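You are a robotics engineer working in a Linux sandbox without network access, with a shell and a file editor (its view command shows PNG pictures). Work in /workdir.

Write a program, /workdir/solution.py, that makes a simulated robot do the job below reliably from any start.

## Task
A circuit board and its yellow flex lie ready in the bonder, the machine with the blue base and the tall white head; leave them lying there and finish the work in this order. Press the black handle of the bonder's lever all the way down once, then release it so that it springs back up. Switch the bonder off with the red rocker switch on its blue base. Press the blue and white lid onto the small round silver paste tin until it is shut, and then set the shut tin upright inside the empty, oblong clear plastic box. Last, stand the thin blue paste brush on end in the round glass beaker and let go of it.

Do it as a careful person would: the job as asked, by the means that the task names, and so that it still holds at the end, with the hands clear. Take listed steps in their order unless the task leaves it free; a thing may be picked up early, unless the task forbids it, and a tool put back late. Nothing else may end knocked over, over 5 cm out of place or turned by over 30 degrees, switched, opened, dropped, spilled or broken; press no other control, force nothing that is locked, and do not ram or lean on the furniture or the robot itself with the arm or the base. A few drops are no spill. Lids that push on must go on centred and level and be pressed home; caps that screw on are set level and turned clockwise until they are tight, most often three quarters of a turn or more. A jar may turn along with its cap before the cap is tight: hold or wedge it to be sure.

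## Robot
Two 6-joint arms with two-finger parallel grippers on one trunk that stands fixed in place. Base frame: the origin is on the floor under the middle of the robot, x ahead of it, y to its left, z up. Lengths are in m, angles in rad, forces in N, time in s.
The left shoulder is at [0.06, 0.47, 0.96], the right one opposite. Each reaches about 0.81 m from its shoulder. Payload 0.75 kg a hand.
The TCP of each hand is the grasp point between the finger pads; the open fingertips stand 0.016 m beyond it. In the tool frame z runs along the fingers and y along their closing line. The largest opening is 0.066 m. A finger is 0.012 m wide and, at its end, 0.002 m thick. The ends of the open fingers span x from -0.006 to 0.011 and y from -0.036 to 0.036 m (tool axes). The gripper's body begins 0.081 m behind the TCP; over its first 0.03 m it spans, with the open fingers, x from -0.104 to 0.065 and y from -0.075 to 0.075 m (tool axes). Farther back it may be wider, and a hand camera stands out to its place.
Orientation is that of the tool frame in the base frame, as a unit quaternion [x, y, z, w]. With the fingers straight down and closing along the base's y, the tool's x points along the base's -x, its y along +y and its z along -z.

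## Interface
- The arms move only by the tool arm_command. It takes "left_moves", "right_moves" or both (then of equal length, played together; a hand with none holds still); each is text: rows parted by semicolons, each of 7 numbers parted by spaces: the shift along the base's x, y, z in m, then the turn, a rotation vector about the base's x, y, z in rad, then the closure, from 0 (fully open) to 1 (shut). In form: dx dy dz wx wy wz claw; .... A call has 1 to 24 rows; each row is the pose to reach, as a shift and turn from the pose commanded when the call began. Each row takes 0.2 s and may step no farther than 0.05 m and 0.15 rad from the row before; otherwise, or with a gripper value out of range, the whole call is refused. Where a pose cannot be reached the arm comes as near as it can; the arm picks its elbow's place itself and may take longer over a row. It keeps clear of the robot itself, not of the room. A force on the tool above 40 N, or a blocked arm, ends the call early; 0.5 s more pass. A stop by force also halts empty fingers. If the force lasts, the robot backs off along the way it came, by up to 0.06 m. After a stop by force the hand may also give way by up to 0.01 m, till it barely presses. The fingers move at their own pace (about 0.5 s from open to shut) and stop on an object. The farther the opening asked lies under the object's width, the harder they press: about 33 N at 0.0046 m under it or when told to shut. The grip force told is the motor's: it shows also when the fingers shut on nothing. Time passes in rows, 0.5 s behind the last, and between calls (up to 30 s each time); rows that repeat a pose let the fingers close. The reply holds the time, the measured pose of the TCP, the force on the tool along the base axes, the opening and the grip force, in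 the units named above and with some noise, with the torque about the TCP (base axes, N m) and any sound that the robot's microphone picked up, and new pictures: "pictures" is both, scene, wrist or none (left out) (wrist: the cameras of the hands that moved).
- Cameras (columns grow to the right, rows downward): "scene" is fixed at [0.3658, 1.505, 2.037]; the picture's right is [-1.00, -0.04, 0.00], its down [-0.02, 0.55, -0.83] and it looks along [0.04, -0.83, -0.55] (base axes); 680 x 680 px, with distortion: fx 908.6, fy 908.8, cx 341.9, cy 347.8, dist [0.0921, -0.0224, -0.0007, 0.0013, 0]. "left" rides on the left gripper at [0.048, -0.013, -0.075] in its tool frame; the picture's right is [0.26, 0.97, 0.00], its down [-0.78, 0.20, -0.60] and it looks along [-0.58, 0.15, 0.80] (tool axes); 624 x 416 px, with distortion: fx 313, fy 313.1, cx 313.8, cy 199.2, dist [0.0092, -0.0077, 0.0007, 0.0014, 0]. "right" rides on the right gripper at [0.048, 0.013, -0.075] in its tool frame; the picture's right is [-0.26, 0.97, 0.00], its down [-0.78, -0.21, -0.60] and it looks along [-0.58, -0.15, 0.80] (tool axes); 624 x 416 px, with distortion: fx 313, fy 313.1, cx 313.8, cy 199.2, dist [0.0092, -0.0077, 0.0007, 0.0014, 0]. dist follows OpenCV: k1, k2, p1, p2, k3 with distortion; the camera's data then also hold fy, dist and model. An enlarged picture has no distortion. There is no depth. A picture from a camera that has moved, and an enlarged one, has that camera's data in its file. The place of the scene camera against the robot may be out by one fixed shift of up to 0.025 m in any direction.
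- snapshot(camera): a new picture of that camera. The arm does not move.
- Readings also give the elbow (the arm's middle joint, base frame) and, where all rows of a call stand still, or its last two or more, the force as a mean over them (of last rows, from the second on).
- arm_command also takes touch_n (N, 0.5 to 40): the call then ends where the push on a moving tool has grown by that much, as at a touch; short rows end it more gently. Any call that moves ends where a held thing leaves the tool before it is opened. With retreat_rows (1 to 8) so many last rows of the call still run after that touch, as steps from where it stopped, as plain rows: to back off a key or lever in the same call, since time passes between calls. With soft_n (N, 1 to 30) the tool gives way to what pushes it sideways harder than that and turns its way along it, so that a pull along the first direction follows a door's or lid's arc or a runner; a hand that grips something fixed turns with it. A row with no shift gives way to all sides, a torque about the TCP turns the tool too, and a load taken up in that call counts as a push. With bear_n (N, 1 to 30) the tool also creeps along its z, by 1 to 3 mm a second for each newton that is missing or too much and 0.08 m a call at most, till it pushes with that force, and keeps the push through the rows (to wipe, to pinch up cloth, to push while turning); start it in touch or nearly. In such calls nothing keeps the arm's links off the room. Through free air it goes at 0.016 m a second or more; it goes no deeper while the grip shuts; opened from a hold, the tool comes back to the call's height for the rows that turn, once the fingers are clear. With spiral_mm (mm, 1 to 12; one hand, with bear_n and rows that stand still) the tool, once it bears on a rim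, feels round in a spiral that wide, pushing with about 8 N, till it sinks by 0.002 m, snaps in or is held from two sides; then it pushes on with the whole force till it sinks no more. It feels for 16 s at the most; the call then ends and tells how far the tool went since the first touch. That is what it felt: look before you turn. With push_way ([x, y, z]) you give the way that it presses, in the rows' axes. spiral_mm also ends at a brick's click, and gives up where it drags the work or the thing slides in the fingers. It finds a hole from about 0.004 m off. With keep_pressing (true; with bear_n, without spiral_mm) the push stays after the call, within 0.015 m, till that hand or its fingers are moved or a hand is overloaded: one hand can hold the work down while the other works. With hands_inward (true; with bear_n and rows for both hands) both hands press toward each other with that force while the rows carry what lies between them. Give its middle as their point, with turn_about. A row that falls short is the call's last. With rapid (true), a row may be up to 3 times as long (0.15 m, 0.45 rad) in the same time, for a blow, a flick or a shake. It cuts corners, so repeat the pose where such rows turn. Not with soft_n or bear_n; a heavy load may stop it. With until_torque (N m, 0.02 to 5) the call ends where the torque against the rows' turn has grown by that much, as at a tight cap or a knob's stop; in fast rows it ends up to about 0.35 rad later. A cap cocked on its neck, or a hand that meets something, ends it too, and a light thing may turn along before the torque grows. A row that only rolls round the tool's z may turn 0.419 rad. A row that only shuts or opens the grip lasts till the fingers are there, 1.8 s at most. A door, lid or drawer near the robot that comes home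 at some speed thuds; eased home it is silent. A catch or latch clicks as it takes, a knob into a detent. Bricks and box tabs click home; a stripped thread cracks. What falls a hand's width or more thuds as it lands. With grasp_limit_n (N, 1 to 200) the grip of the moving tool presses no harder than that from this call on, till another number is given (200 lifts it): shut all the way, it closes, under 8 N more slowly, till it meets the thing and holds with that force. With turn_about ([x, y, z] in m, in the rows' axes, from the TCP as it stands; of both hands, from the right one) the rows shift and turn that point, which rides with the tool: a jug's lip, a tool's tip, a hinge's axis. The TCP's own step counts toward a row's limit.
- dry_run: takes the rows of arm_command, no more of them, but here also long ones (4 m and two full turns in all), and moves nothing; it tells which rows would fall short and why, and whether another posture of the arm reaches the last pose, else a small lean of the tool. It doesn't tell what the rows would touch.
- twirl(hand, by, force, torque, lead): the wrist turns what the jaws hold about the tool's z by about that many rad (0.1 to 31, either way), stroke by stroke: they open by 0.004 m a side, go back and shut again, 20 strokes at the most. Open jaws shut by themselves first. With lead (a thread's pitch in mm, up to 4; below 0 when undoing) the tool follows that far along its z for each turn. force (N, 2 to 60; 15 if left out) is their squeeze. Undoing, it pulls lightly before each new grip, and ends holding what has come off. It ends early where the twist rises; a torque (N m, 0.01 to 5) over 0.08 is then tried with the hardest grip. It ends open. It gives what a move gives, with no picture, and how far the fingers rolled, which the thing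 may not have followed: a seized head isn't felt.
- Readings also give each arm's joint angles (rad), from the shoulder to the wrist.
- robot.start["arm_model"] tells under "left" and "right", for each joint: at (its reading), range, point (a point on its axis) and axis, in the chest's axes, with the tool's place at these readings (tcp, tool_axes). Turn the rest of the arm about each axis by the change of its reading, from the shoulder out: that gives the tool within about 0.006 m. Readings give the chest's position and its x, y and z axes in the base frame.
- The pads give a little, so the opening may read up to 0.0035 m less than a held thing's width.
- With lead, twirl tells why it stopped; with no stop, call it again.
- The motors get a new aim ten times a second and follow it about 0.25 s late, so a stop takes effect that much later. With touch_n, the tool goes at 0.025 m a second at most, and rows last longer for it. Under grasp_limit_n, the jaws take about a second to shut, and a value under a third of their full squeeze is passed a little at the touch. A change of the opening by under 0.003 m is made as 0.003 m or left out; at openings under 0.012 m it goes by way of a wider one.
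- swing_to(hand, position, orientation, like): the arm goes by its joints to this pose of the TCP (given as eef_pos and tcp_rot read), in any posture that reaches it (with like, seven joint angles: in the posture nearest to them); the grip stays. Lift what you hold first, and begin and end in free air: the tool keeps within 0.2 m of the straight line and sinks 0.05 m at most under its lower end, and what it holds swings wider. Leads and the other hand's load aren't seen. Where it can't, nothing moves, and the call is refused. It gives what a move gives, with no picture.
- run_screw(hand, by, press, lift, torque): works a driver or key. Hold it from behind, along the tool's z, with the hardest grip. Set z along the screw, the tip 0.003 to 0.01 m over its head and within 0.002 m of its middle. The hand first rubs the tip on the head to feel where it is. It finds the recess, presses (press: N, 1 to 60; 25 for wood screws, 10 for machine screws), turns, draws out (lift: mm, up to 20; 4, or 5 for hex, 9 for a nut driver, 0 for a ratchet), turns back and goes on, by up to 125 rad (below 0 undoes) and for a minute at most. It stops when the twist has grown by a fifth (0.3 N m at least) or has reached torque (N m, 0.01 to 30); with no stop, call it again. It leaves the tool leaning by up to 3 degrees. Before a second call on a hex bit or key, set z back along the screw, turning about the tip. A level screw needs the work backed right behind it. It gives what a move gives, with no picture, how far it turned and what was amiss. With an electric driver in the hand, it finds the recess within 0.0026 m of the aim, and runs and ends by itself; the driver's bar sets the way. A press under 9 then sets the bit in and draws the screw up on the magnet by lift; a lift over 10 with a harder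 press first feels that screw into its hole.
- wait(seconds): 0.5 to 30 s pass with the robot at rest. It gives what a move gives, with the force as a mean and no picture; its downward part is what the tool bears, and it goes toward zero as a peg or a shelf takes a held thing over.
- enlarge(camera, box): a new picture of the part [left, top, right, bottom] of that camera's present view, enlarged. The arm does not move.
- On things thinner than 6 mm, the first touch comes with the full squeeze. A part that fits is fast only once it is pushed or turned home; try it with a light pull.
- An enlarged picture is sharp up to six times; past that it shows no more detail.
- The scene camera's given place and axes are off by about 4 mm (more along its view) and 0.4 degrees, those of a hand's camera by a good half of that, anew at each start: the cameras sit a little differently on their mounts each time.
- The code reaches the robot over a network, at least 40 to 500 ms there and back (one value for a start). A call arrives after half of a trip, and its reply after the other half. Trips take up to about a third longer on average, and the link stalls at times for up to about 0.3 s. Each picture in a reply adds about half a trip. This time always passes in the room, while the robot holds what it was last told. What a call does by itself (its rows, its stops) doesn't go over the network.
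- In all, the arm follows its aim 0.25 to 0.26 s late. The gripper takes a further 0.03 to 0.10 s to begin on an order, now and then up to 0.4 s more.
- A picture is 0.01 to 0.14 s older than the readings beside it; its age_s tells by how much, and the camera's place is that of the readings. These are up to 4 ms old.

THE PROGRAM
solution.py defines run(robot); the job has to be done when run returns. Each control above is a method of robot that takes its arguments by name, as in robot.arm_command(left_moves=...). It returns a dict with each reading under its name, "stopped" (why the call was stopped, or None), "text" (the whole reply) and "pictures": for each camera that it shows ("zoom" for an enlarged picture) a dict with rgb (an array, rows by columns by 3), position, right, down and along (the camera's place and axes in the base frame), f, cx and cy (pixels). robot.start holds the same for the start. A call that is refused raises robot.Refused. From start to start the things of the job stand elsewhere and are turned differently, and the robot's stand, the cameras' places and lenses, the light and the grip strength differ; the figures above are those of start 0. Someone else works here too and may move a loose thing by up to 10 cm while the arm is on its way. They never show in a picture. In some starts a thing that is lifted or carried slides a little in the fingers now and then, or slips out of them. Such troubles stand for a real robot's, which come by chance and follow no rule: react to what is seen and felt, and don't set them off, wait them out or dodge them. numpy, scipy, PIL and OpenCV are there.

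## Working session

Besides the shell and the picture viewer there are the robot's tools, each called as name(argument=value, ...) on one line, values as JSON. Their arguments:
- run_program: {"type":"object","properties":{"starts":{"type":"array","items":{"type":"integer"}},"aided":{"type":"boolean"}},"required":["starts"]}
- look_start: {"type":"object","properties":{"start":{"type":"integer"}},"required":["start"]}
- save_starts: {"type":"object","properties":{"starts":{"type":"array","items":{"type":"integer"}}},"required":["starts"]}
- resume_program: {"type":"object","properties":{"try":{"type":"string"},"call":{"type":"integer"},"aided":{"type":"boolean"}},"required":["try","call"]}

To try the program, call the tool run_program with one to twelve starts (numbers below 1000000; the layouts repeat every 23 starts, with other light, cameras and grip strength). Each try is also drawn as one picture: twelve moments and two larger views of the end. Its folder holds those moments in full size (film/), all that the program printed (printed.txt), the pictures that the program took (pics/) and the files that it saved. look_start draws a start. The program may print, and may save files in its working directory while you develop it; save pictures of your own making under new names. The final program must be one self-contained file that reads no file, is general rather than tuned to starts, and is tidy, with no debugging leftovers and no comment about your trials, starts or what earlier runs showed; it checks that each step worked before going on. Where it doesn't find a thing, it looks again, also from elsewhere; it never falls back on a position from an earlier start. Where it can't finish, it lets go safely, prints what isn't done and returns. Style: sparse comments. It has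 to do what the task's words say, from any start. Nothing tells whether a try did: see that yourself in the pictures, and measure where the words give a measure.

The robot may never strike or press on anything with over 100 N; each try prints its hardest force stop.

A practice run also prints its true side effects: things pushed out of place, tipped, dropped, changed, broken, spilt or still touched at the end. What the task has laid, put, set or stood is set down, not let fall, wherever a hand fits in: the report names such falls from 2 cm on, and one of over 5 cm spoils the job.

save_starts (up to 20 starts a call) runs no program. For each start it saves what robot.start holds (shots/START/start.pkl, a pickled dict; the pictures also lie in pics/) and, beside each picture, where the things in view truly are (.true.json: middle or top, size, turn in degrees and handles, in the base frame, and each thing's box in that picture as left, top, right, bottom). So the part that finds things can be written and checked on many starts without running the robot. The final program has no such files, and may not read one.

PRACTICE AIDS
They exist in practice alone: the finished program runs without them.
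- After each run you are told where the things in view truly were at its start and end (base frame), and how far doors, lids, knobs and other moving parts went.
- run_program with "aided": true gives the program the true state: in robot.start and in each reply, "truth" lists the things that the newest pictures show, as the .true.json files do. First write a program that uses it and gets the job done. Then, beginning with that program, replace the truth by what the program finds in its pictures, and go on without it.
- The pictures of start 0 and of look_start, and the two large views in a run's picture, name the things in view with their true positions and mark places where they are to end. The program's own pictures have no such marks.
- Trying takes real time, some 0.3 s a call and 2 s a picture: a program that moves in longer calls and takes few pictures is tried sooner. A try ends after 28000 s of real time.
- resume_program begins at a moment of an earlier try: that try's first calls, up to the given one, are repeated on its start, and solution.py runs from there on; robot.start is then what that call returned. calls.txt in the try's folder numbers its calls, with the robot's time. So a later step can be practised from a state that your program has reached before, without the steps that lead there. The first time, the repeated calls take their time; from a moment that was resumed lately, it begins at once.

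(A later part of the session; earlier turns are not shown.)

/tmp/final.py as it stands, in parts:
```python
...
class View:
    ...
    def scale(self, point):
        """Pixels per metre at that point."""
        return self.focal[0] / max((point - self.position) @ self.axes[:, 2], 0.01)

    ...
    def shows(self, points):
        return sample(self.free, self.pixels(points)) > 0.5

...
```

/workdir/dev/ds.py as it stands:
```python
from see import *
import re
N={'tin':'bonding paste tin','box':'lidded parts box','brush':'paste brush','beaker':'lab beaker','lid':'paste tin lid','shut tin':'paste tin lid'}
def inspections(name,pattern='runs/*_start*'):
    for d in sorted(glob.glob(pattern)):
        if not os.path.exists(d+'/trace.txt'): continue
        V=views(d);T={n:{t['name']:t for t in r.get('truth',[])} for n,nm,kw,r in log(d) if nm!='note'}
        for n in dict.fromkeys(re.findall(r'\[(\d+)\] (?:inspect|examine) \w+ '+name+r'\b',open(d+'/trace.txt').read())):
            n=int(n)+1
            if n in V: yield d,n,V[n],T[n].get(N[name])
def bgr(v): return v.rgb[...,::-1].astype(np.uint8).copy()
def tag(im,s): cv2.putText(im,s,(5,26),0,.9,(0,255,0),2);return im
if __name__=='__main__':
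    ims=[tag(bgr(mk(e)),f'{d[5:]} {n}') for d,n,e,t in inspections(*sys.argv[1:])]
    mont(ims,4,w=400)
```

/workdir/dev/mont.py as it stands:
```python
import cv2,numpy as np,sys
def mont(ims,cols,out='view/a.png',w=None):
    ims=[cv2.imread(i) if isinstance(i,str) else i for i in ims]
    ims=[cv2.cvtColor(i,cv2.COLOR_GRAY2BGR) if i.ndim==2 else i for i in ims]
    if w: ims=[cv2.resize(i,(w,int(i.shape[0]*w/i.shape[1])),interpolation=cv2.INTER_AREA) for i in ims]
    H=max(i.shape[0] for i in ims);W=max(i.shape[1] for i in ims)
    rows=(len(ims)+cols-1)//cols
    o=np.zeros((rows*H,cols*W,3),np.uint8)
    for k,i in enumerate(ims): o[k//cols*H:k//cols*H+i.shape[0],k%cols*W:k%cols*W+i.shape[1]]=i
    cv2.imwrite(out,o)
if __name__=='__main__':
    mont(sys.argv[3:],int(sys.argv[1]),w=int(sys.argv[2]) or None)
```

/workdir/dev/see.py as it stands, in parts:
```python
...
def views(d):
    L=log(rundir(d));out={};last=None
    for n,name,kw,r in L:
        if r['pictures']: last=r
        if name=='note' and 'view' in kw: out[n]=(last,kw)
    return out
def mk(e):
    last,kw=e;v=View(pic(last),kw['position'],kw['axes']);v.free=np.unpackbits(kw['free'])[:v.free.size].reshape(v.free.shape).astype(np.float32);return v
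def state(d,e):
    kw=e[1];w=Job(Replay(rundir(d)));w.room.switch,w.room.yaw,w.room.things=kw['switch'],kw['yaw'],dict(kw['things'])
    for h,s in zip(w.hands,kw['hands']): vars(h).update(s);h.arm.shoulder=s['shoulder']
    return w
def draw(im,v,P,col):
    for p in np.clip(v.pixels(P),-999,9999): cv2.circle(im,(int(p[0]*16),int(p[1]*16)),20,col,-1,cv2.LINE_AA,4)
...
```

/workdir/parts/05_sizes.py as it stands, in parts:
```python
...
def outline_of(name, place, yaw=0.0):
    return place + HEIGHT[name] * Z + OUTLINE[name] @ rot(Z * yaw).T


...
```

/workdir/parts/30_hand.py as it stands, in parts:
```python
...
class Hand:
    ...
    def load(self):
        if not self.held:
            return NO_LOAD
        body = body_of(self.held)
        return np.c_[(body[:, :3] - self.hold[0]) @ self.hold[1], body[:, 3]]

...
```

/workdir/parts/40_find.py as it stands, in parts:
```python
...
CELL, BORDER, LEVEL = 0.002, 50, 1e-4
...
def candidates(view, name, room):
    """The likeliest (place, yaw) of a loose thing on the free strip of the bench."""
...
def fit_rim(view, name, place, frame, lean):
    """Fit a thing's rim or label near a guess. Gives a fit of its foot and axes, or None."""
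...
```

View /workdir/runs/032_start23009/film.png

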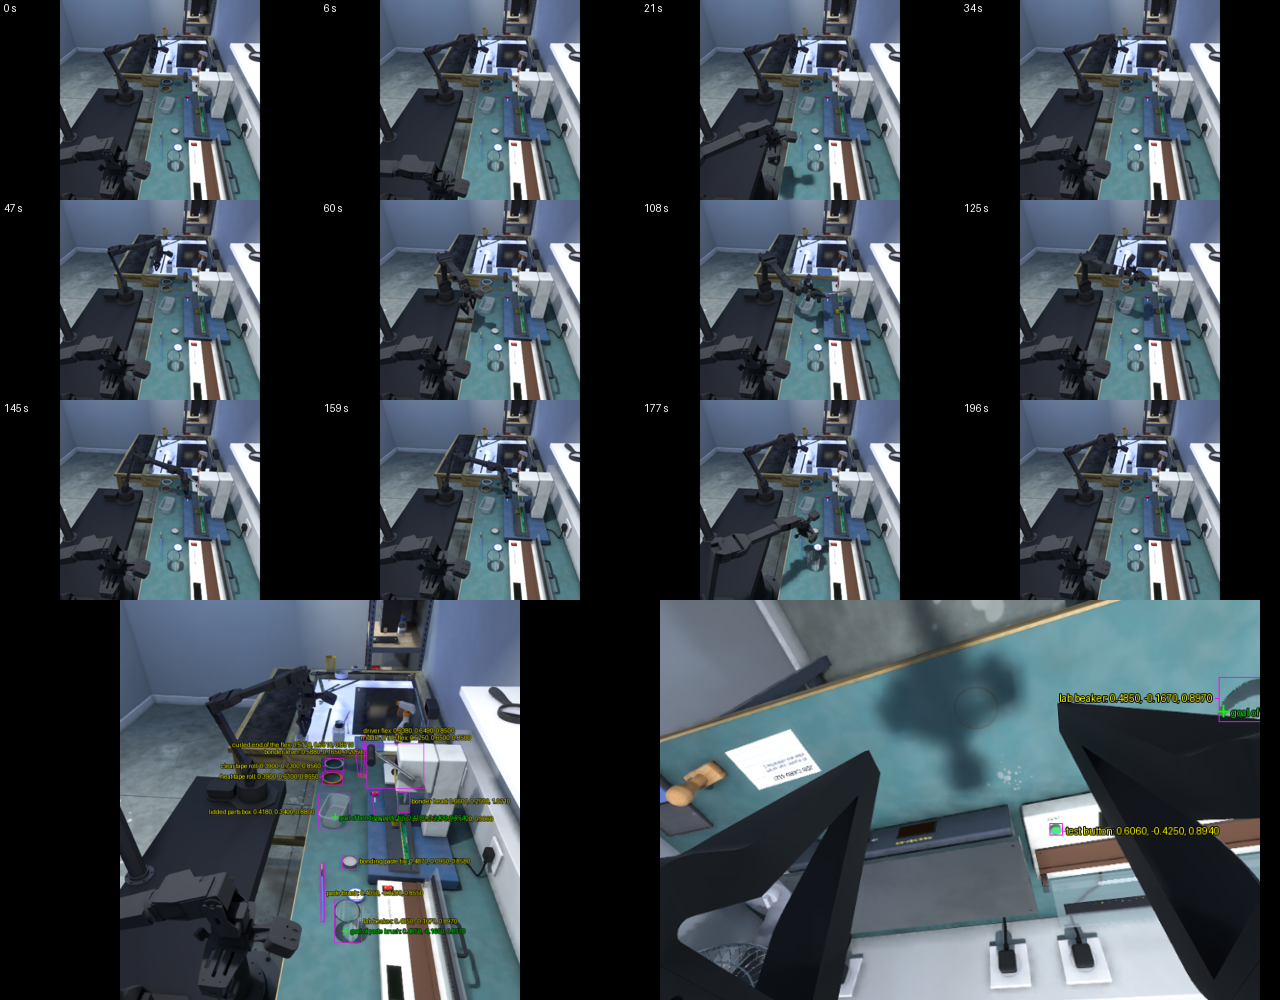

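```bash
cd /workdir && export PYTHONPATH=$PYTHONPATH:dev && cat parts/40_find.py; cat parts/10_view.py; python3 - <<'E'
from see import *
np.set_printoptions(precision=3,suppress=True,linewidth=160)
V=views('23009')
for n in V: print(n,V[n][1]['things'].get('beaker'))
E
```

```text
# ---------------------------------------------------------------- finding things

CELL, BORDER, LEVEL = 0.002, 50, 1e-4
FIELD = np.array([[-0.29, -1.02], [-0.02, 0.1]])
NUDGES = np.vstack([np.outer([0, 0.008, -0.008], Z), circle(0.01, 6), np.outer([0.016, -0.016], Z), circle(0.02, 12)])
Fit = collections.namedtuple("Fit", "place axes in_view score")


def feature(view, name):
    """An image in which the thing's face, rim or handle is bright."""
    if name in LABELLED:
        return view.chroma(1, 2, 0.7)
    if name == "brush":
        red, _, blue = cv2.split(blur(view.rgb, 0.7))
        lost_in_glare = np.clip((blue - 247) / 5, 0, 1) * np.clip(np.minimum(red - 110, 250 - red) / 100, 0, 0.4)
        return view.chroma(2, 1, 0.7) + lost_in_glare
    if name == "tin":
        return view.chroma(0, 1)
    return np.log(blur(view.rgb[..., 0], 0.7) + 8) if name == "box" else -np.log(blur(view.rgb[..., 1], 0.6) + 8)


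def votes(plan, seen, outlines, gap, contrast, ridge):
    """For each of the outlines and each cell of a plan, how much of it shows there as a ridge or a step."""
    def shifted(image, offset):
        return cv2.warpAffine(image, np.c_[np.eye(2), -offset[1::-1] / CELL], image.shape[::-1])

    responses = []
    for outward in circle(gap, 24)[:12 if ridge else 24]:
        inner, outer = shifted(plan, -outward), shifted(plan, outward)
        rise = plan - np.maximum(inner, outer) if ridge else inner - outer
        response = np.clip(rise / contrast - 0.2, 0, 1) * shifted(seen, outward) * shifted(seen, -outward)
        responses.append((cv2.dilate(response, np.ones((3, 3))) * 3 + response) / 4 if ridge else response)
    rows, columns = np.array(plan.shape) - 2 * BORDER
    totals = np.zeros((len(outlines), rows, columns), np.float32)
    for total, outline in zip(totals, outlines):
        ways = tangents_of(outline)
        bins = np.round(np.arctan2(-ways[:, 0], ways[:, 1]) * 12 / np.pi).astype(int) % len(responses)
        for (i, j), k in zip(np.round(outline[:, :2] / CELL).astype(int) + BORDER, bins):
            total += responses[k][i:i + rows, j:j + columns]
    return totals / len(outlines[0])


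def candidates(view, name, room):
    """The likeliest (place, yaw) of a loose thing on the free strip of the bench."""
    xs, ys = (low + (np.arange(2 * (round((high - low) / CELL) + 2 * BORDER)) / 2 - BORDER - 0.25) * CELL
              for low, high in FIELD.T)
    level = [HEIGHT[name] - SWITCH_HEIGHT]
    pixels = view.pixels(room.on_bonder(np.stack(np.meshgrid(xs, ys, level, indexing="ij"), axis=-1)[:, :, 0]))
    yaws = np.arange(48) * np.pi / 48 if name in ("box", "brush") else np.zeros(1)

    def from_above(image):
        return cv2.resize(sample(image, pixels), None, fx=0.5, fy=0.5, interpolation=cv2.INTER_AREA)

    def tally(kind):
        outline = OUTLINE[kind][::2] * (0.72 if kind == "brush" else 1)
        gap, contrast, ridge = {"lid": (0.0025, 0.3, False), "tin": (0.004, 0.2, False), "box": (0.0055, 0.06, True),
                                "beaker": (0.0035, 0.12, True), "brush": (0.011, 0.25, True)}[kind]
        return votes(from_above(feature(view, kind)), from_above(view.free),
                     [outline @ rot(Z * yaw).T for yaw in yaws], gap, contrast, ridge)

    scores = tally("lid" if name in LABELLED else name)
    best = scores.max(axis=0)
    if name == "tin":
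        best -= np.maximum(cv2.dilate(tally("lid")[0], np.ones((7, 7))) - 0.25, 0) * 2
    found = []
    for _ in range(3):
        i, j = np.unravel_index(blur(best, 0.8).argmax(), best.shape)
        if best[i, j] < 0.3:
            break
        place = room.on_bonder(np.r_[FIELD[0] + CELL * np.array([i, j]), -SWITCH_HEIGHT])
        yaw = room.yaw + yaws[scores[:, i, j].argmax()]
        found.append((place + (name == "brush") * heading(yaw) * (BRUSH_END - BRUSH_FERRULE) / 2, yaw))
        cv2.circle(best, (int(j), int(i)), 20 if name in ("box", "brush") else 10, -1, -1)
    return found


def ridge_response(width, trough=0.0):
    """A bright line of that width; a dark one counts with the weight trough."""
    def response(profiles, step):
        smooth = ndimage.gaussian_filter1d(profiles, max(0.3 * width, 0.7) / step, axis=1)
        k = int(np.clip(1.2 * width / step, 2, 28))
        padded = np.pad(smooth, ((0, 0), (k, k)), mode="edge")
        rises = smooth - np.array([padded[:, :-2 * k], padded[:, 2 * k:]])
        return np.maximum(rises.min(axis=0), -trough * rises.max(axis=0))
    return response


def white_to_blue(profiles, step):
    return np.minimum(falling_edge(profiles[..., 0], step), 4 * falling_edge(profiles[..., 1], step))


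def wall_response(widths):
    """The outer of two edges that lie that many pixels apart, with grey inside and green outside."""
    def response(profiles, step):
        def inward(values, pixels):
            places = np.arange(values.shape[1]) - np.reshape(pixels, (-1, 1)) / step
            return ndimage.map_coordinates(values, np.broadcast_arrays(np.arange(len(values))[:, None], places),
                                           order=1, mode="nearest")

        edges = np.minimum(norm(falling_edge(profiles, step)), 0.6) + 0.01
        grey = ndimage.gaussian_filter1d(profiles[..., 0] - profiles[..., 1], 1 / step, axis=1)
        fall = inward(grey, 1.4 * widths + 2) - inward(grey, -0.4 * widths - 2)
        return np.sqrt(edges * inward(edges, widths)) * np.clip(fall / 0.2, 0, 1)
    return response


def fit_rim(view, name, place, frame, lean):
    """Fit a thing's rim or label near a guess. Gives a fit of its foot and axes, or None."""
    points, tangents = OUTLINE[name], tangents_of(OUTLINE[name])
    centre = place + HEIGHT[name] * frame[:, 2]

    def outline(x, size=1.0):
        turn = (rot(x[3:]) @ frame).T
        return centre + x[:3] + size * points @ turn, tangents @ turn

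    scale = view.scale(centre)
    image, width, needed = feature(view, name), 0.0, 0.7
    if name in LABELLED:
        red = blur(view.rgb[..., 0], 0.7)
        white = max(np.percentile(sample(red, view.pixels(outline(np.zeros(6), 0.7)[0])), 70), 20)
        image, least, response = np.dstack([red / white, image]), 0.06, white_to_blue
    elif name == "tin" and TIN_WALL * scale < 4:
        least, response = 0.05, falling_edge
    elif name == "tin":
        outer, inner = (view.pixels(outline(np.zeros(6), size)[0]) for size in (1, 1 - TIN_WALL / TIN_RADIUS))
        widths = np.abs(np.sum((outer - inner) * tangents_of(outer)[:, ::-1] * [1, -1], axis=1))
        image, least, response = np.log(blur(view.rgb, 0.7) + 6), 0.025, wall_response(widths)
        width = 1.3 * TIN_WALL * scale + 1
    elif name == "box":
        width = 0.004 * scale
        least, response = 0.02, ridge_response(width)
    else:
        width = 0.0018 * scale
        least, response = 0.06, ridge_response(width, 0.6 if width > 3 else 0.0)
        needed = 0.48 if width > 2.2 else 0.6
    reaches = [max(reach * scale, floor) + 1.2 * width for reach, floor in ((0.006, 5), (0.0027, 4), (0.0007, 3))]
    spread = np.array([0.01, 0.01, 0.01, lean, lean, 0.1 if name == "box" else LEVEL])
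    x, confirmed, visible = fit_outline(view, image, outline, np.zeros(6), spread, reaches, least, response)
    if confirmed < max(0.15, needed * visible, min(0.3, 0.85 * visible)):
        return None
    if name == "tin":
        inside, outside = (sample(view.chroma(2, 1), view.pixels(outline(x, size)[0])) for size in (0.9, 1.1))
        if np.median(outside - inside) > 0.25:
            return None
    frame = rot(x[3:]) @ frame
    return Fit(centre + x[:3] - HEIGHT[name] * frame[:, 2], frame, visible, confirmed / visible)


def fit_brush(view, middle, axis, normal, turn=0.12):
    """Fit the brush in a plane near a guess. Gives a fit of its middle and its one axis, or None."""
    along, across = np.arange(-75, 76) * 0.002, np.arange(-45, 46) * 0.001
    handle, _, bristles = parts = [(along > low) & (along < high) for low, high in itertools.pairwise(
        (-BRUSH_END, BRUSH_FERRULE, BRUSH_BRISTLES, BRUSH_END - 0.007))]
    colours = np.dstack([feature(view, "brush") / 0.2, view.chroma(0, 1, 0.7) / 0.2, view.chroma(0, 2, 0.7) / 0.5,
                         blur(view.rgb[..., 0], 0.7) / 30, view.rgb[..., 2]])
    fits = []
    for angle in np.arange(-turn, turn, 0.015):
        way = rot(normal * angle) @ axis
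        points = middle + along[:, None, None] * way + across[:, None] * np.cross(normal, way)
        pixels = view.pixels(points)
        strip, seen = sample(colours, pixels), sample(view.free, pixels)
        flanks = np.maximum(np.roll(strip, 12, 1), np.roll(strip, -12, 1))
        ridge = np.clip(strip - flanks, 0, 1)[..., :4] * seen[..., None]
        # Where glare bleaches the bench too, only its brightness tells the handle.
        bleached = (strip[..., 4] > 248) & (flanks[..., 4] > 240)
        ridge[..., 0] = np.maximum(ridge[..., 0], ridge[..., 3] * bleached)
        evidence = ridge + ndimage.gaussian_filter1d(ridge, 3, axis=1) - 0.6 * seen[..., None]
        score = sum(ndimage.correlate1d(evidence[..., k], part * 1.0, axis=0, mode="constant")
                    for k, part in enumerate(parts)) - (along[:, None] / 0.012) ** 2
        i, j = np.unravel_index(score.argmax(), score.shape)
        fits.append((score[i, j], points[i, j], way,
                     np.roll(ridge[:, j], 75 - i, 0) > 0.4, np.roll(seen[:, j], 75 - i)))
    score, middle, axis, shown, seen = max(fits, key=lambda fit: fit[0])
    whole = np.abs(along) < BRUSH_END
    if shown[handle, 0].mean() < max(0.06 if shown[bristles, 2].mean() > 0.5 else 0.2, 0.65 * seen[handle].mean()):
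        return None
    return Fit(middle, axis, min(seen[whole].mean(), 0.5 + shown[bristles, 2].mean()), score)


def best_fit(fits, in_view):
    """The best of the fits with that much in view; a clear one ends the search."""
    best = None
    for fit in filter(None, fits):
        if fit.in_view > in_view and (not best or fit.score > best.score):
            best = fit
            if best.score > 0.92:
                break
    return best


def measure(view, name, place, yaw, in_view=0.3, nudges=NUDGES[:1]):
    """The place and yaw of a thing that rests near the guess, or None."""
    if view.shows(outline_of(name, place, yaw)).mean() < 0.8 * in_view:
        return None
    if name == "brush":
        middle, axis = place + BRUSH_RADIUS * Z, heading(yaw)
        fit = fit_brush(view, middle, axis, Z)
        if fit and (in_view > 0.5 or view.shows(outline_of(name, place, yaw)[-5:]).all()):
            turned = fit_brush(view, middle - (BRUSH_END - BRUSH_FERRULE) * axis, -axis, Z)
            fit = turned if turned and turned.in_view > 0.7 and turned.score > fit.score + 3 else fit
        return (fit.place - BRUSH_RADIUS * Z, bearing(fit.axes)) if fit and fit.in_view > in_view else None
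    for lean in (LEVEL, 0.3) if name in LABELLED else (LEVEL,):
        fits = (fit_rim(view, name, place + nudge, rot(Z * yaw), lean) for nudge in nudges)
        fit = best_fit((fit for fit in fits if fit and abs(fit.place[2] - place[2]) < 0.02), in_view)
        if fit:
            return fit.place, bearing(fit.axes[:, 0])
    return None


def fit_handle(view, centre, yaw):
    """The middle of the lever's handle if it is near the guess, or None."""
    ring = circle(HANDLE_RADIUS, 24) @ rot(X * np.pi / 2)
    ends = np.vstack([ring + HANDLE_HALF * Y, ring - HANDLE_HALF * Y]) @ rot(Z * yaw).T
    hull = cv2.convexHull(view.pixels(centre + ends).astype(np.float32), clockwise=True, returnPoints=False)
    points = evenly(ends[hull[:, 0]], 90)
    reaches = np.maximum(np.array([0.014, 0.005, 0.002]) * view.scale(centre), 3)
    x, confirmed, _ = fit_outline(view, -np.log(blur(view.rgb.mean(axis=2), 1) + 12),
                                  lambda y: (y + points, tangents_of(points)), centre, np.full(3, 0.006), reaches, 0.08)
    return x if confirmed > 0.55 else None


def switch_spots(view, least_blue=0.5):
    """Pixels of whole red patches that are set in blue, the clearest first."""
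    red, blue = view.chroma(0, 1), view.chroma(2, 0) - 2 * np.maximum(0.22 - view.chroma(2, 1), 0)
    mask = ((red > 0.5) & (view.chroma(1, 2) < 0.35) & (view.rgb[..., 0] > 30)).astype(np.uint8)
    _, _, stats, centres = cv2.connectedComponentsWithStats(cv2.morphologyEx(mask, cv2.MORPH_CLOSE, np.ones((5, 5))))
    spots = []
    for area, centre in zip(stats[1:, 4], centres[1:]):
        around = centre + circle(1.25 * np.sqrt(area) + 2, 24)[:, :2]
        share = np.mean(sample(blue, around) > least_blue)
        if area >= 20 and share > 0.5 and sample(view.free, around).min() > 0.5:
            spots.append((share, centre))
    return [centre for _, centre in sorted(spots, key=lambda spot: -spot[0])]


def switch_marks(view, switch):
    """The places of the O and the I on the rocker, as if they lay level with its middle, or None."""
    steps = np.arange(-110, 111) * 0.0002
    grid = switch + steps[:, None, None] * X + steps[:, None] * Y
    redness = sample(view.chroma(0, 1), view.pixels(grid))
    red = (redness > max(0.3, 0.5 * np.percentile(redness, 96))).astype(np.uint8)
    count, labels, stats, _ = cv2.connectedComponentsWithStats(red)
    if count < 2:
        return None
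    rocker = np.zeros_like(red)
    cv2.fillConvexPoly(rocker, cv2.convexHull(cv2.findNonZero(np.uint8(labels == 1 + stats[1:, 4].argmax()))), 1)
    labels, count = ndimage.label(ndimage.binary_fill_holes(cv2.erode(rocker, np.ones((5, 5))) > red))
    marks = sorted((labels == k for k in range(1, count + 1)), key=lambda mark: -mark.sum())[:2]
    places = [grid[mark].mean(axis=0) for mark in marks]
    return places if count > 1 and 0.007 < norm(places[0] - places[1]) < 0.022 else None


def bonder_yaw(views, switch):
    """The turn of the line where the blue base stands on the green bench."""
    yaws = np.radians(np.arange(-60, 60, 0.25))
    grid = np.stack(np.meshgrid(BASE_FRONT + np.arange(-15, 21) * 0.002, np.linspace(-0.41, 0.03, 45),
                                [-SWITCH_HEIGHT], indexing="ij"), axis=-1)[:, :, 0]
    points, scores = switch + np.array([grid @ rot(Z * yaw).T for yaw in yaws]), 0
    for view in views:
        pixels = view.pixels(points)
        green = np.clip(np.minimum(0.25 - view.chroma(2, 1), view.chroma(1, 0) - 0.15) / 0.1, 0, 1)
        bench, seen = sample(green, pixels), sample(view.free, pixels)
        scores = scores + ((bench[:, :-3] - bench[:, 3:]) * seen[:, :-3] * seen[:, 3:]).sum(axis=2)
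    return yaws[blur(scores, 1).max(axis=1).argmax()]


def locate_switch(views, least_blue):
    """The point where most of the views agree on seeing the switch, or None."""
    sights = [(view.position, view.rays(spot)) for view in views for spot in switch_spots(view, least_blue)[:2]]
    origins, rays = np.reshape(sights, (-1, 2, 3)).transpose(1, 0, 2)
    across = np.eye(3) - rays[:, :, None] * rays[:, None]

    def meet(chosen):
        return np.linalg.solve(across[chosen].sum(axis=0), np.einsum("nij,nj->i", across[chosen], origins[chosen]))

    groups = [norm(np.einsum("nij,nj->ni", across, meet([i, j]) - origins)) < 0.006
              for i, j in itertools.combinations(range(len(rays)), 2)
              if norm(np.cross(rays[i], rays[j])) > 0.2 and norm(origins[i] - origins[j]) > 0.03]
    best = max(groups, key=np.sum, default=np.zeros(0))
    return meet(best) if best.sum() > 1 else None


# ---------------------------------------------------------------- pictures

def blur(image, sigma):
    return cv2.GaussianBlur(np.asarray(image, np.float32), (0, 0), sigma)


def sample(image, pixels):
    grid = np.clip(pixels, -1e4, 1e4).astype(np.float32)
    values = cv2.remap(image, grid.reshape(len(grid), -1, 2), None, cv2.INTER_LINEAR,
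                       borderMode=cv2.BORDER_REPLICATE)
    return values.reshape(pixels.shape[:-1] + image.shape[2:])


def camera_axes(picture):
    u, _, vt = np.linalg.svd(np.array([picture[k] for k in ("right", "down", "along")], float).T)
    return u @ vt


class View:
    """A picture with the place of its camera and a mask of what the robot itself hides."""

    def __init__(self, picture, position, axes):
        self.rgb = np.asarray(picture["rgb"], np.float32)
        self.position, self.axes = np.array(position, float), axes
        self.size = np.array(self.rgb.shape[1::-1])
        self.focal = np.array([picture["f"], picture.get("fy", picture["f"])], float)
        self.middle = np.array([picture["cx"], picture["cy"]], float)
        self.dist = np.array(picture.get("dist", np.zeros(5)), float)
        self.free = np.zeros(self.rgb.shape[:2], np.float32)
        self.free[2:-2, 2:-2] = 1

    def distortion(self, n):
        k1, k2, p1, p2, k3 = self.dist
        x, y = n[..., 0], n[..., 1]
        r2 = np.minimum(x * x + y * y, 3)
        return n * (r2 * (k1 + r2 * (k2 + r2 * k3)))[..., None] + np.stack(
            [2 * p1 * x * y + p2 * (r2 + 2 * x * x), 2 * p2 * x * y + p1 * (r2 + 2 * y * y)], axis=-1)

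    def pixels(self, points):
        v = (points - self.position) @ self.axes
        n = v[..., :2] / np.maximum(v[..., 2:], 0.004)
        return (n + self.distortion(n) if self.dist.any() else n) * self.focal + self.middle

    def rays(self, pixels):
        n = seen = (pixels - self.middle) / self.focal
        for _ in range(4):
            n = seen - self.distortion(n)
        return unit(n @ self.axes[:, :2].T + self.axes[:, 2])

    def on_plane(self, pixels, point, normal=Z):
        rays = self.rays(pixels)
        return self.position + rays * ((point - self.position) @ normal / (rays @ normal))[..., None]

    def scale(self, point):
        """Pixels per metre at that point."""
        return self.focal[0] / max((point - self.position) @ self.axes[:, 2], 0.01)

    def hide(self, points, margin=0):
        hull = cv2.convexHull(np.clip(self.pixels(points), -2e4, 2e4).astype(np.int32))
        cv2.fillConvexPoly(self.free, hull, 0)
        cv2.polylines(self.free, [hull], True, 0, 1 + 2 * int(margin))

    def shows(self, points):
        return sample(self.free, self.pixels(points)) > 0.5

    def frame(self, points):
        """A box of the picture's shape that holds the points with some room to spare."""
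        pixels = np.clip(self.pixels(points), 0, self.size)
        size = self.size * np.clip(((np.ptp(pixels, axis=0) * 1.15 + 24) / self.size).max(), 1 / 6, 1)
        corner = np.clip((pixels.min(axis=0) + pixels.max(axis=0) - size) / 2, 0, self.size - size)
        return [int(value) for value in np.r_[corner, corner + size]]

    def chroma(self, first, second, sigma=1.0):
        """Logarithm of the ratio of two colour channels, which shadows change little."""
        return np.log((blur(self.rgb[..., first], sigma) + 4) / (blur(self.rgb[..., second], sigma) + 4))


def falling_edge(profiles, step):
    width = max(1.0 / step, 1.0)
    return -ndimage.gaussian_filter1d(profiles, width, order=1, axis=1) * width * 2.5


def fit_outline(view, image, outline, guess, spread, reaches, least, response=falling_edge):
    """Fit outline(x) -> (points, tangents), bright on its left, to the image.

    Gives x, the share of the outline that was confirmed and the share that is in view.
    """
    x, confirmed, visible = np.array(guess, float), 0.0, 0.0
    for reach in reaches:
        points, tangents = outline(x)
        pixels = view.pixels(points)
        normals = unit(view.pixels(points + 1e-4 * tangents) - pixels + 1e-12)[:, ::-1] * [-1, 1]
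        steps = np.linspace(-reach, reach, 61)
        grid = pixels[:, None] + steps[:, None] * normals[:, None]
        strength = response(sample(image, grid), reach / 30) * (sample(view.free, grid) > 0.5)
        visible = view.shows(points).mean()
        used = (strength.max(axis=1) > least) & view.shows(points)
        if used.sum() < 8:
            return x, 0.0, visible
        edges = (pixels + steps[strength.argmax(axis=1), None] * normals)[used]
        slack = max(reach / 8, 0.5)

        def misses(y):
            return np.sum((view.pixels(outline(y)[0][used]) - edges) * normals[used], axis=1) / slack

        def residuals(y):
            m = misses(y)
            return np.r_[np.sign(m) * np.sqrt(np.log1p(m * m)), (y - guess) / spread]

        x = least_squares(residuals, x, x_scale=spread, max_nfev=15, xtol=1e-5, ftol=1e-4).x
        confirmed = np.sum(np.abs(misses(x)) < 2.5) / len(points)
    return x, confirmed, visible
37 (array([ 0.488, -0.166,  0.848]), np.float64(-0.013089969505687967))
49 (array([ 0.488, -0.166,  0.848]), np.float64(-0.013089969505687967))
53 (array([ 0.488, -0.166,  0.848]), np.float64(-0.013089969505687967))
62 (array([ 0.488, -0.166,  0.848]), np.float64(-0.013089969505687967))
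66 (array([ 0.488, -0.166,  0.848]), np.float64(-0.013089969505687967))
67 (array([ 0.49 , -0.165,  0.848]), np.float64(-0.01308997152689578))
69 (array([ 0.49 , -0.165,  0.848]), np.float64(-0.01308997152689578))
70 (array([ 0.52 , -0.085,  0.858]), np.float64(-0.013089969416229452))
72 (array([ 0.52 , -0.085,  0.858]), np.float64(-0.013089969416229452))
73 (array([ 0.519, -0.085,  0.859]), np.float64(-0.013089969497778848))
75 (array([ 0.519, -0.085,  0.859]), np.float64(-0.013089969497778848))
76 (array([ 0.519, -0.085,  0.859]), np.float64(-0.013089969523703084))
78 (array([ 0.519, -0.085,  0.859]), np.float64(-0.013089969523703084))
79 (array([ 0.519, -0.085,  0.858]), np.float64(-0.013089969715372806))
81 (array([ 0.519, -0.085,  0.858]), np.float64(-0.013089969715372806))
82 (array([ 0.519, -0.085,  0.859]), np.float64(-0.013089969706936223))
```

View /workdir/view/a.png

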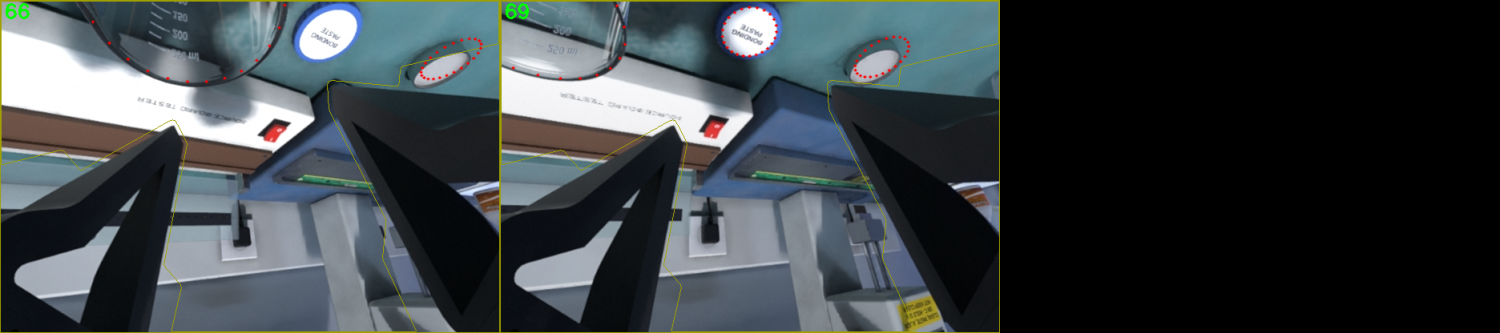

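```bash
cd /workdir && export PYTHONPATH=$PYTHONPATH:dev && cat > dev/t_23009.py <<'E'
from see import *
np.set_printoptions(precision=3,suppress=True,linewidth=160)
d='23009';V=views(d)
w=state(d,V[69]);r=w.room;v=mk(V[69])
k=r.things['beaker']
print(v.shows(outline_of('beaker',*k)).mean(), fit_rim(v,'beaker',k[0],np.eye(3),LEVEL))
im=v.rgb[...,::-1].astype(np.uint8).copy()
for p,y in candidates(v,'beaker',r):
    f=fit_rim(v,'beaker',p,np.eye(3),LEVEL);print(p,f)
    if f: draw(im,v,outline_of('beaker',f.place,0),(0,0,255))
print(v.position, v.scale(k[0]+.09*Z))
cv2.imwrite('view/a.png',cv2.resize(im,None,fx=1.6,fy=1.6))
E
python3 dev/t_23009.py; ls dev
```

```text
0.4027777777777778 Fit(place=array([ 0.488, -0.165,  0.85 ]), axes=array([[ 1., -0., -0.],
       [ 0.,  1., -0.],
       [ 0.,  0.,  1.]]), in_view=np.float64(0.4027777777777778), score=np.float64(0.9310344827586207))
[ 0.528 -0.078  0.849] Fit(place=array([ 0.52 , -0.085,  0.858]), axes=array([[ 1.,  0., -0.],
       [-0.,  1., -0.],
       [ 0.,  0.,  1.]]), in_view=np.float64(0.8611111111111112), score=np.float64(0.4838709677419355))
[ 0.489 -0.165  0.849] Fit(place=array([ 0.488, -0.165,  0.85 ]), axes=array([[ 1., -0., -0.],
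       [ 0.,  1., -0.],
       [ 0.,  0.,  1.]]), in_view=np.float64(0.3888888888888889), score=np.float64(0.9285714285714285))
[ 0.526 -0.108  0.849] None
[ 0.4   -0.13   1.043] 3232.7269477207215
H.py
a1.py
a10.py
a2.py
a3.py
a4.py
a5.py
a6.py
a7.py
a8.py
a9.py
b1.py
b2.py
b3.py
b4.py
b5.py
b6.py
b7.py
b8.py
build.sh
c1.py
c2.py
c3.py
c4.py
c5.py
calls.py
creep.py
creep2.py
creep3.py
ds.py
ds2.py
ed.py
errs.py
exp1.py
exp2.py
exp3.py
exp4.py
exp5.py
fr.py
fr2.py
layout.py
lids.py
mont.py
moves.py
ov0.py
pnp0.py
press.py
rec.py
rep.py
resume.py
see.py
solution_014.py
solution_019.py
solution_026.py
solution_027.py
t_23009.py
t_beaker.py
t_bk2.py
t_bk3.py
t_box.py
t_brush.py
t_cal.py
t_cast.py
t_chart.py
t_false.py
t_gain.py
t_gain2.py
t_gain3.py
t_gap.py
t_glare.py
t_graze.py
t_half.py
t_half2.py
t_handle.py
t_handle2.py
t_plan.py
t_reach.py
t_rim.py
t_scene.py
t_side.py
t_stands.py
t_stretch.py
t_tin.py
tour.py
tr.py
trace.py
util.py
```

View /workdir/view/a.png

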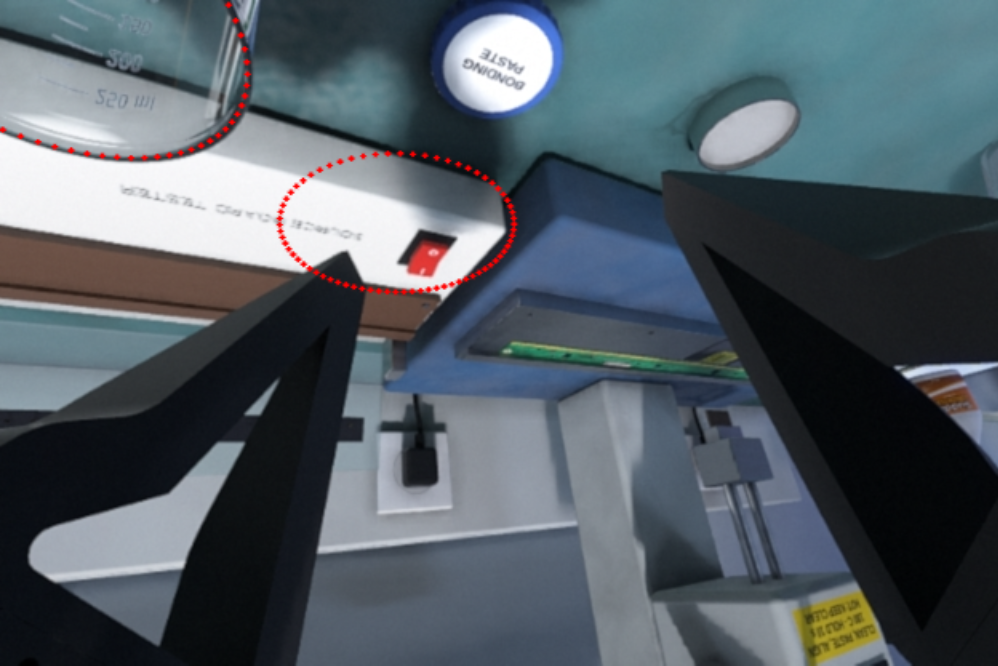

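```bash
cd /workdir && cat dev/t_false.py; cat dev/util.py; ls runs | sed 's/_start.*//' | sort | uniq -c | tail -14
```

```text
from ds import *
import collections
old={};exec(''.join(open(f).read() for f in sorted(glob.glob('parts_bak7/[0-9]*.py'))),old)
C=collections.Counter();ims=[];rng=np.random.default_rng(0);errs=[];errs2=[]
items=[x for pat in ('016','019','026','027','029') for x in inspections('brush',f'runs/{pat}_start*')][int(sys.argv[1])::2]
for d,n,e,t in items:
    if 'brush' not in e[1]['things']: continue
    v=mk(e);g=e[1]['things']['brush'];rgb=v.rgb.copy()
    f0=measure(v,'brush',*g,.2);fo=old['measure'](v,'brush',*g,.2)
    if f0 and fo: errs.append(np.r_[((f0[0]-fo[0])@rot(Z*f0[1]))[:2]*1000,np.degrees(wrap(f0[1]-fo[1]))])
    if not f0: continue
    for gain in (1,1.25):
        v.rgb=np.clip(rgb*np.float32(gain),0,255)
        if gain>1:
            f=measure(v,'brush',*g,.2)
            if f: errs2.append(np.r_[((f0[0]-f[0])@rot(Z*f0[1]))[:2]*1000,np.degrees(wrap(f0[1]-f[1]))])
        guess=(f0[0]+heading(f0[1]+np.pi/2)*rng.choice([-1,1])*rng.uniform(.06,.1),f0[1]) if rng.random()<.5 else (f0[0],f0[1]+rng.uniform(1,2))
        for nm,m in (('old',old['measure']),('new',measure)):
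            f=m(v,'brush',*guess,.2);C[gain,nm,bool(f)]+=1
            if f and nm=='new':
                im=bgr(v);draw(im,v,outline_of('brush',*f),(0,0,255));ims.append(tag(im,f'{d[5:]} {n} {gain}'))
print(sorted(C.items(),key=str))
for E in (errs,errs2): print(np.percentile(np.abs(E),[50,90,99,100],axis=0))
if ims and sys.argv[1]=='0': mont(ims[::max(1,len(ims)//12)][:12],4,w=400)
import pickle,cv2,numpy as np,glob,os,sys,json
from mont import mont
np.set_printoptions(precision=2,suppress=True,linewidth=200)
def log(d):
    out=[]
    with open(d+'/log.pkl','rb') as f:
        while True:
            try: out.append(pickle.load(f))
            except Exception: break
    nums=sorted({int(os.path.basename(f).split('_')[0]) for f in glob.glob(d+'/pics/*.png')})
    k=0
    for n,name,kw,r in out:
        if r['pictures']:
            for c,p in r['pictures'].items(): p['file']=f'{d}/pics/{nums[k]:03d}_{c}.png' if k<len(nums) else None
            k+=1
    return out
def pic(r,cam=None):
    p=dict(r['pictures'][cam or list(r['pictures'])[0]])
    p['rgb']=cv2.imread(p['file'])[...,::-1].copy();return p
class Done(BaseException): pass
class Replay:
    Refused=RuntimeError
    def __init__(s,d):
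        s.L=[e for e in log(d) if e[1]!='note'];s.k=0;s.start=s.full(s.L[0][3])
    def full(s,r):
        r=dict(r);r['pictures']={c:pic(r,c) for c in r['pictures']};return r
    def note(s,**kw): pass
    def __getattr__(s,name):
        def call(**kw):
            s.k+=1
            if s.k>=len(s.L) or s.L[s.k][1]!=name: raise Done(f'{s.k} {name}')
            return s.full(s.L[s.k][3])
        return call
      2 009
      3 010
      4 011
      5 012
      6 013
      9 014
     10 015
     12 016
     12 019
     12 026
     12 027
     12 029
     12 031
     12 032
```

```bash
cd /workdir && export PYTHONPATH=$PYTHONPATH:dev && grep -n "stand_brush" runs/032_start23003/trace.txt | head; awk '/stand_brush/{f=1} f' runs/032_start23003/trace.txt | cut -c1-170 | grep -v "^ *-> (\[" | head -170
```

```text
167:[139] stand_brush
206:[155] stand_brush
240:[165] stand_brush
288:[189] stand_brush
330:[211] stand_brush
[139] stand_brush
 [139] find beaker
  [139] sighting beaker ([ 411.5 -238.5  850.2] -0.022) 0.240
   [139] travel left q0.00,-0.33,1.59,-0.05,1.94,-0.01
   [140] travel right q0.47,-0.16,1.71,0.12,1.38,-0.53
   [142] survey . beaker
    -> (beaker)
   [142] inspect right beaker
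    [142] examine right beaker 0.300
 [143] fetch brush .
  [143] find_missing
  [143] find brush
   [143] sighting brush ([299.5  61.1 848.7] -1.331) 0.240
    [143] travel right q0.00,-0.35,1.59,0.05,1.83,0.03
    [144] travel left q-0.85,-0.16,1.92,-0.06,1.14,0.23
    [146] survey . brush
     -> (brush)
    [146] inspect left brush
     [146] examine left brush 0.300
  [147] pick right brush ([19.6  0.  17.5] x[ 95.5  -0.  -29.6]z[-29.6   0.  -95.5]) (([299.5  61.1 883.7] x[ 23.8 -97.1   0. ]z[  0.   0. 100.]) ([299.5  61.1 848.7] x[ 
   [148] travel left q0.00,-0.33,1.59,-0.05,1.94,-0.01
   [149] travel right q1.03,0.67,1.10,0.23,1.16,-0.85
   [152] survey .
    -> ()
   [152] examine right brush 0.200
   [154] examine right brush 0.200
   !! [155] Trouble('the brush is not seen where it was')
  !! [155] Trouble('the brush is not seen where it was')
 !! [155] Trouble('the brush is not seen where it was')
[155] recover
[155] stand_brush
 [155] find beaker
  [155] sighting beaker ([ 411.6 -238.3  853.9] -0.022) 0.240
   [155] travel right q0.87,0.23,1.21,0.00,1.70,-0.12
   [157] survey . beaker
    -> (beaker)
   [157] inspect right beaker
    [157] examine right beaker 0.300
 [158] fetch brush .
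  [158] find_missing
  [158] find brush
   [158] sighting brush ([285.8  51.9 848.7] -1.226) 0.240
    [158] travel right q1.12,0.40,1.22,-0.09,1.29,0.38
    [160] survey . brush
     -> (brush)
    [160] inspect right brush
     [160] examine right brush 0.300
  [161] pick right brush ([24.4  0.  17.5] x[-95.5   0.  -29.6]z[ 29.6   0.  -95.5]) (([286.   51.6 883.7] x[-25.7  96.6   0. ]z[  0.   0. 100.]) ([286.   51.6 848.7] x[-
   [162] travel right q1.10,0.75,0.95,0.21,1.21,-0.78
   [164] survey .
    -> (brush)
   [164] examine right brush 0.200
   !! [165] Trouble('the brush is not seen where it was')
  !! [165] Trouble('the brush is not seen where it was')
 !! [165] Trouble('the brush is not seen where it was')
[165] recover
[165] stand_brush
 [165] find beaker
  [165] sighting beaker ([ 412.3 -236.5  852.9] -0.022) 0.240
   [165] travel right q0.87,0.23,1.20,0.00,1.70,-0.12
   [167] survey . beaker
    -> (beaker)
   [167] inspect right beaker
    [167] examine right beaker 0.300
 [168] fetch brush .
  [168] find_missing
  [168] find brush
   [168] sighting brush ([299.   28.8 848.7] 1.936) 0.240
    [168] travel right q1.08,0.34,1.31,-0.09,1.26,0.38
    [170] survey . brush
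     -> (brush)
    [170] inspect right brush
     [170] examine right brush 0.300
   [171] sighting brush ([288.8  46.7 848.7] 1.831) 0.200
    [171] travel right q1.11,0.37,1.24,-0.09,1.30,0.38
    [173] survey . brush
     -> (brush)
    [173] inspect right brush
     [173] examine right brush 0.300
  [174] pick right brush ([24.4  0.  17.5] x[-95.5   0.  -29.6]z[ 29.6   0.  -95.5]) (([287.3  52.5 883.7] x[-25.7  96.6   0. ]z[  0.   0. 100.]) ([287.3  52.5 848.7] x[-
   [175] travel right q1.10,0.76,0.94,0.21,1.22,-0.78
   [177] survey .
    -> ()
   [177] examine right brush 0.200
   [179] examine right brush 0.200
   [185] examine right brush 0.200
   [187] lift right 0.129
    [187] forget_load right
    !! [187] Trouble('the brush is not in the fingers')
   !! [187] Trouble('the brush is not in the fingers')
  !! [187] Trouble('the brush is not in the fingers')
 !! [187] Trouble('the brush is not in the fingers')
[187] recover
[189] stand_brush
 [189] find beaker
  [189] sighting beaker ([ 412.2 -236.1  853.5] -0.022) 0.240
   [189] travel right q0.87,0.24,1.20,0.00,1.70,-0.12
   [191] survey . beaker
    -> (beaker)
   [191] inspect right beaker
    [191] examine right beaker 0.300
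 [192] fetch brush .
  [192] find_missing
  [192] find brush
   [192] sighting brush ([287.8  52.6 848.7] 1.831) 0.240
    [192] travel right q1.11,0.29,1.21,-0.09,1.41,0.36
    [194] survey . brush
     -> (brush)
    [194] inspect right brush
     [194] examine right brush 0.300
  [195] pick right brush ([25.5  0.  16.7] x[-98.9   0.  -14.9]z[ 14.9   0.  -98.9]) (([289.5  42.7 883.7] x[-27.2  96.2   0. ]z[  0.   0. 100.]) ([289.5  42.7 848.7] x[-
   [196] travel right q1.13,0.86,0.72,0.10,1.44,-0.72
   [198] survey .
    -> (shut tin brush)
   [198] examine right brush 0.200
   [200] examine right brush 0.200
   [207] examine right brush 0.200
   [209] lift right 0.129
    [209] forget_load right
    !! [209] Trouble('the brush is not in the fingers')
   !! [209] Trouble('the brush is not in the fingers')
  !! [209] Trouble('the brush is not in the fingers')
 !! [209] Trouble('the brush is not in the fingers')
[209] recover
[211] stand_brush
 [211] find beaker
  [211] sighting beaker ([ 412.1 -236.3  853.2] -0.022) 0.240
   [211] travel right q0.85,0.43,0.90,0.00,1.81,0.26
   [213] survey . beaker
    -> (brush beaker)
   [213] inspect right beaker
    [213] examine right beaker 0.300
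 [214] fetch brush .
  [214] find_missing
  [214] find brush
   [214] sighting brush ([299.7  25.  848.7] 1.891) 0.240
    [214] travel right q1.03,0.66,0.74,-0.01,1.73,0.43
    [216] survey . brush
     -> (brush)
    [216] inspect right brush
     [216] examine right brush 0.300
   [217] sighting brush ([321.6 -37.8 848.7] -1.250) 0.200
    [217] travel right q1.01,0.67,0.84,0.00,1.64,0.39
    [219] survey . brush
     -> (brush)
    [219] inspect right brush
     [219] examine right brush 0.300
  [220] pick right brush ([17.5  0.  16. ] x[100.  -0.   0.]z[   0.    0. -100.]) (([322.3 -39.6 883.7] x[ 31.5 -94.9   0. ]z[  0.   0. 100.]) ([322.3 -39.6 848.7] x[ 31.
   [221] travel right q0.99,0.58,1.23,0.00,1.33,-0.90
   [223] survey .
    -> (brush)
   [223] examine right brush 0.200
   [225] examine right brush 0.200
   [232] examine right brush 0.200
   [234] lift right 0.129
    -> None held ([322.7 -37.5 982.8] x[ 31.4 -94.9   0. ]z[  0.3   0.1 100. ]) hold [14.4 -0.2 16.2] 0.0078 
   -> None held ([322.7 -37.5 982.8] x[ 31.4 -94.9   0. ]z[  0.3   0.1 100. ]) hold [14.4 -0.2 16.2] 0.0078 
  -> right
 [235] carry right (([ 419.8 -193.5 1074.6] x[ 6.6 38.4 92.1]z[-15.7 -90.8  38.9]) ([ 417.4 -207.2  961.6] x[ 6.6 38.4 92.1]z[-15.7 -90.8  38.9]))
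  [235] travel right q0.28,0.02,1.83,1.24,1.07,1.47
   -> None held ([ 418.1 -194.8 1074.5] x[ 6.3 40.6 91.2]z[-15.5 -89.9  41.1]) hold [14.4 -0.2 16.2] 0.0078 
  -> None held ([ 418.1 -194.8 1074.5] x[ 6.3 40.6 91.2]z[-15.5 -89.9  41.1]) hold [14.4 -0.2 16.2] 0.0078 
 [237] watch_brush right
  [237] side_views left x[ 6.3 40.6 91.2]z[-15.5 -89.9  41.1]
   -> .
  [238] travel left q-1.24,0.53,0.73,0.15,1.62,-0.50
  [240] beaker_seen_by left
   [240] examine left beaker 0.500
  -> None held ([ 419.9 -184.6 1074.9] x[ 1.1 10.2 99.5]z[-16.6 -98.1  10.3]) hold [17.3 -0.2 21.1] 0.0078 
 [242] carry right (([ 419.8 -193.5 1074.6] x[ 6.6 38.4 92.1]z[-15.7 -90.8  38.9]))
```

```bash
cd /workdir && export PYTHONPATH=$PYTHONPATH:dev && python3 dev/see.py 23003:146,147,152,153,155,160,161,164,165,170,171,177,178,180,186,194,199,208,216,219; grep -i -n "brush" runs/032_start23003/printed.txt | head; ls runs/032_start23003; python3 - <<'E'
import json,glob
for f in glob.glob('/workdir/shots/3/**/*scene*.true.json',recursive=True):
    for t in json.load(open(f))['things']:
        if 'brush' in t['name']: print(t)
E
```

```text
1:Trouble: the brush is not seen where it was
2:Trouble: the brush is not seen where it was
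3:Trouble: the brush is not in the fingers
4:Trouble: the brush is not in the fingers
calls.txt
film
film.png
log.pkl
pics
printed.txt
solution.py
trace.txt
{'name': 'paste brush', 'centre': [0.305, 0.064, 0.855], 'size': [0.225, 0.009, 0.01], 'yaw': -75.0, 'tilt': 0, 'foot_top_z': [0.85, 0.86], 'box': [304, 364, 394, 414]}
```

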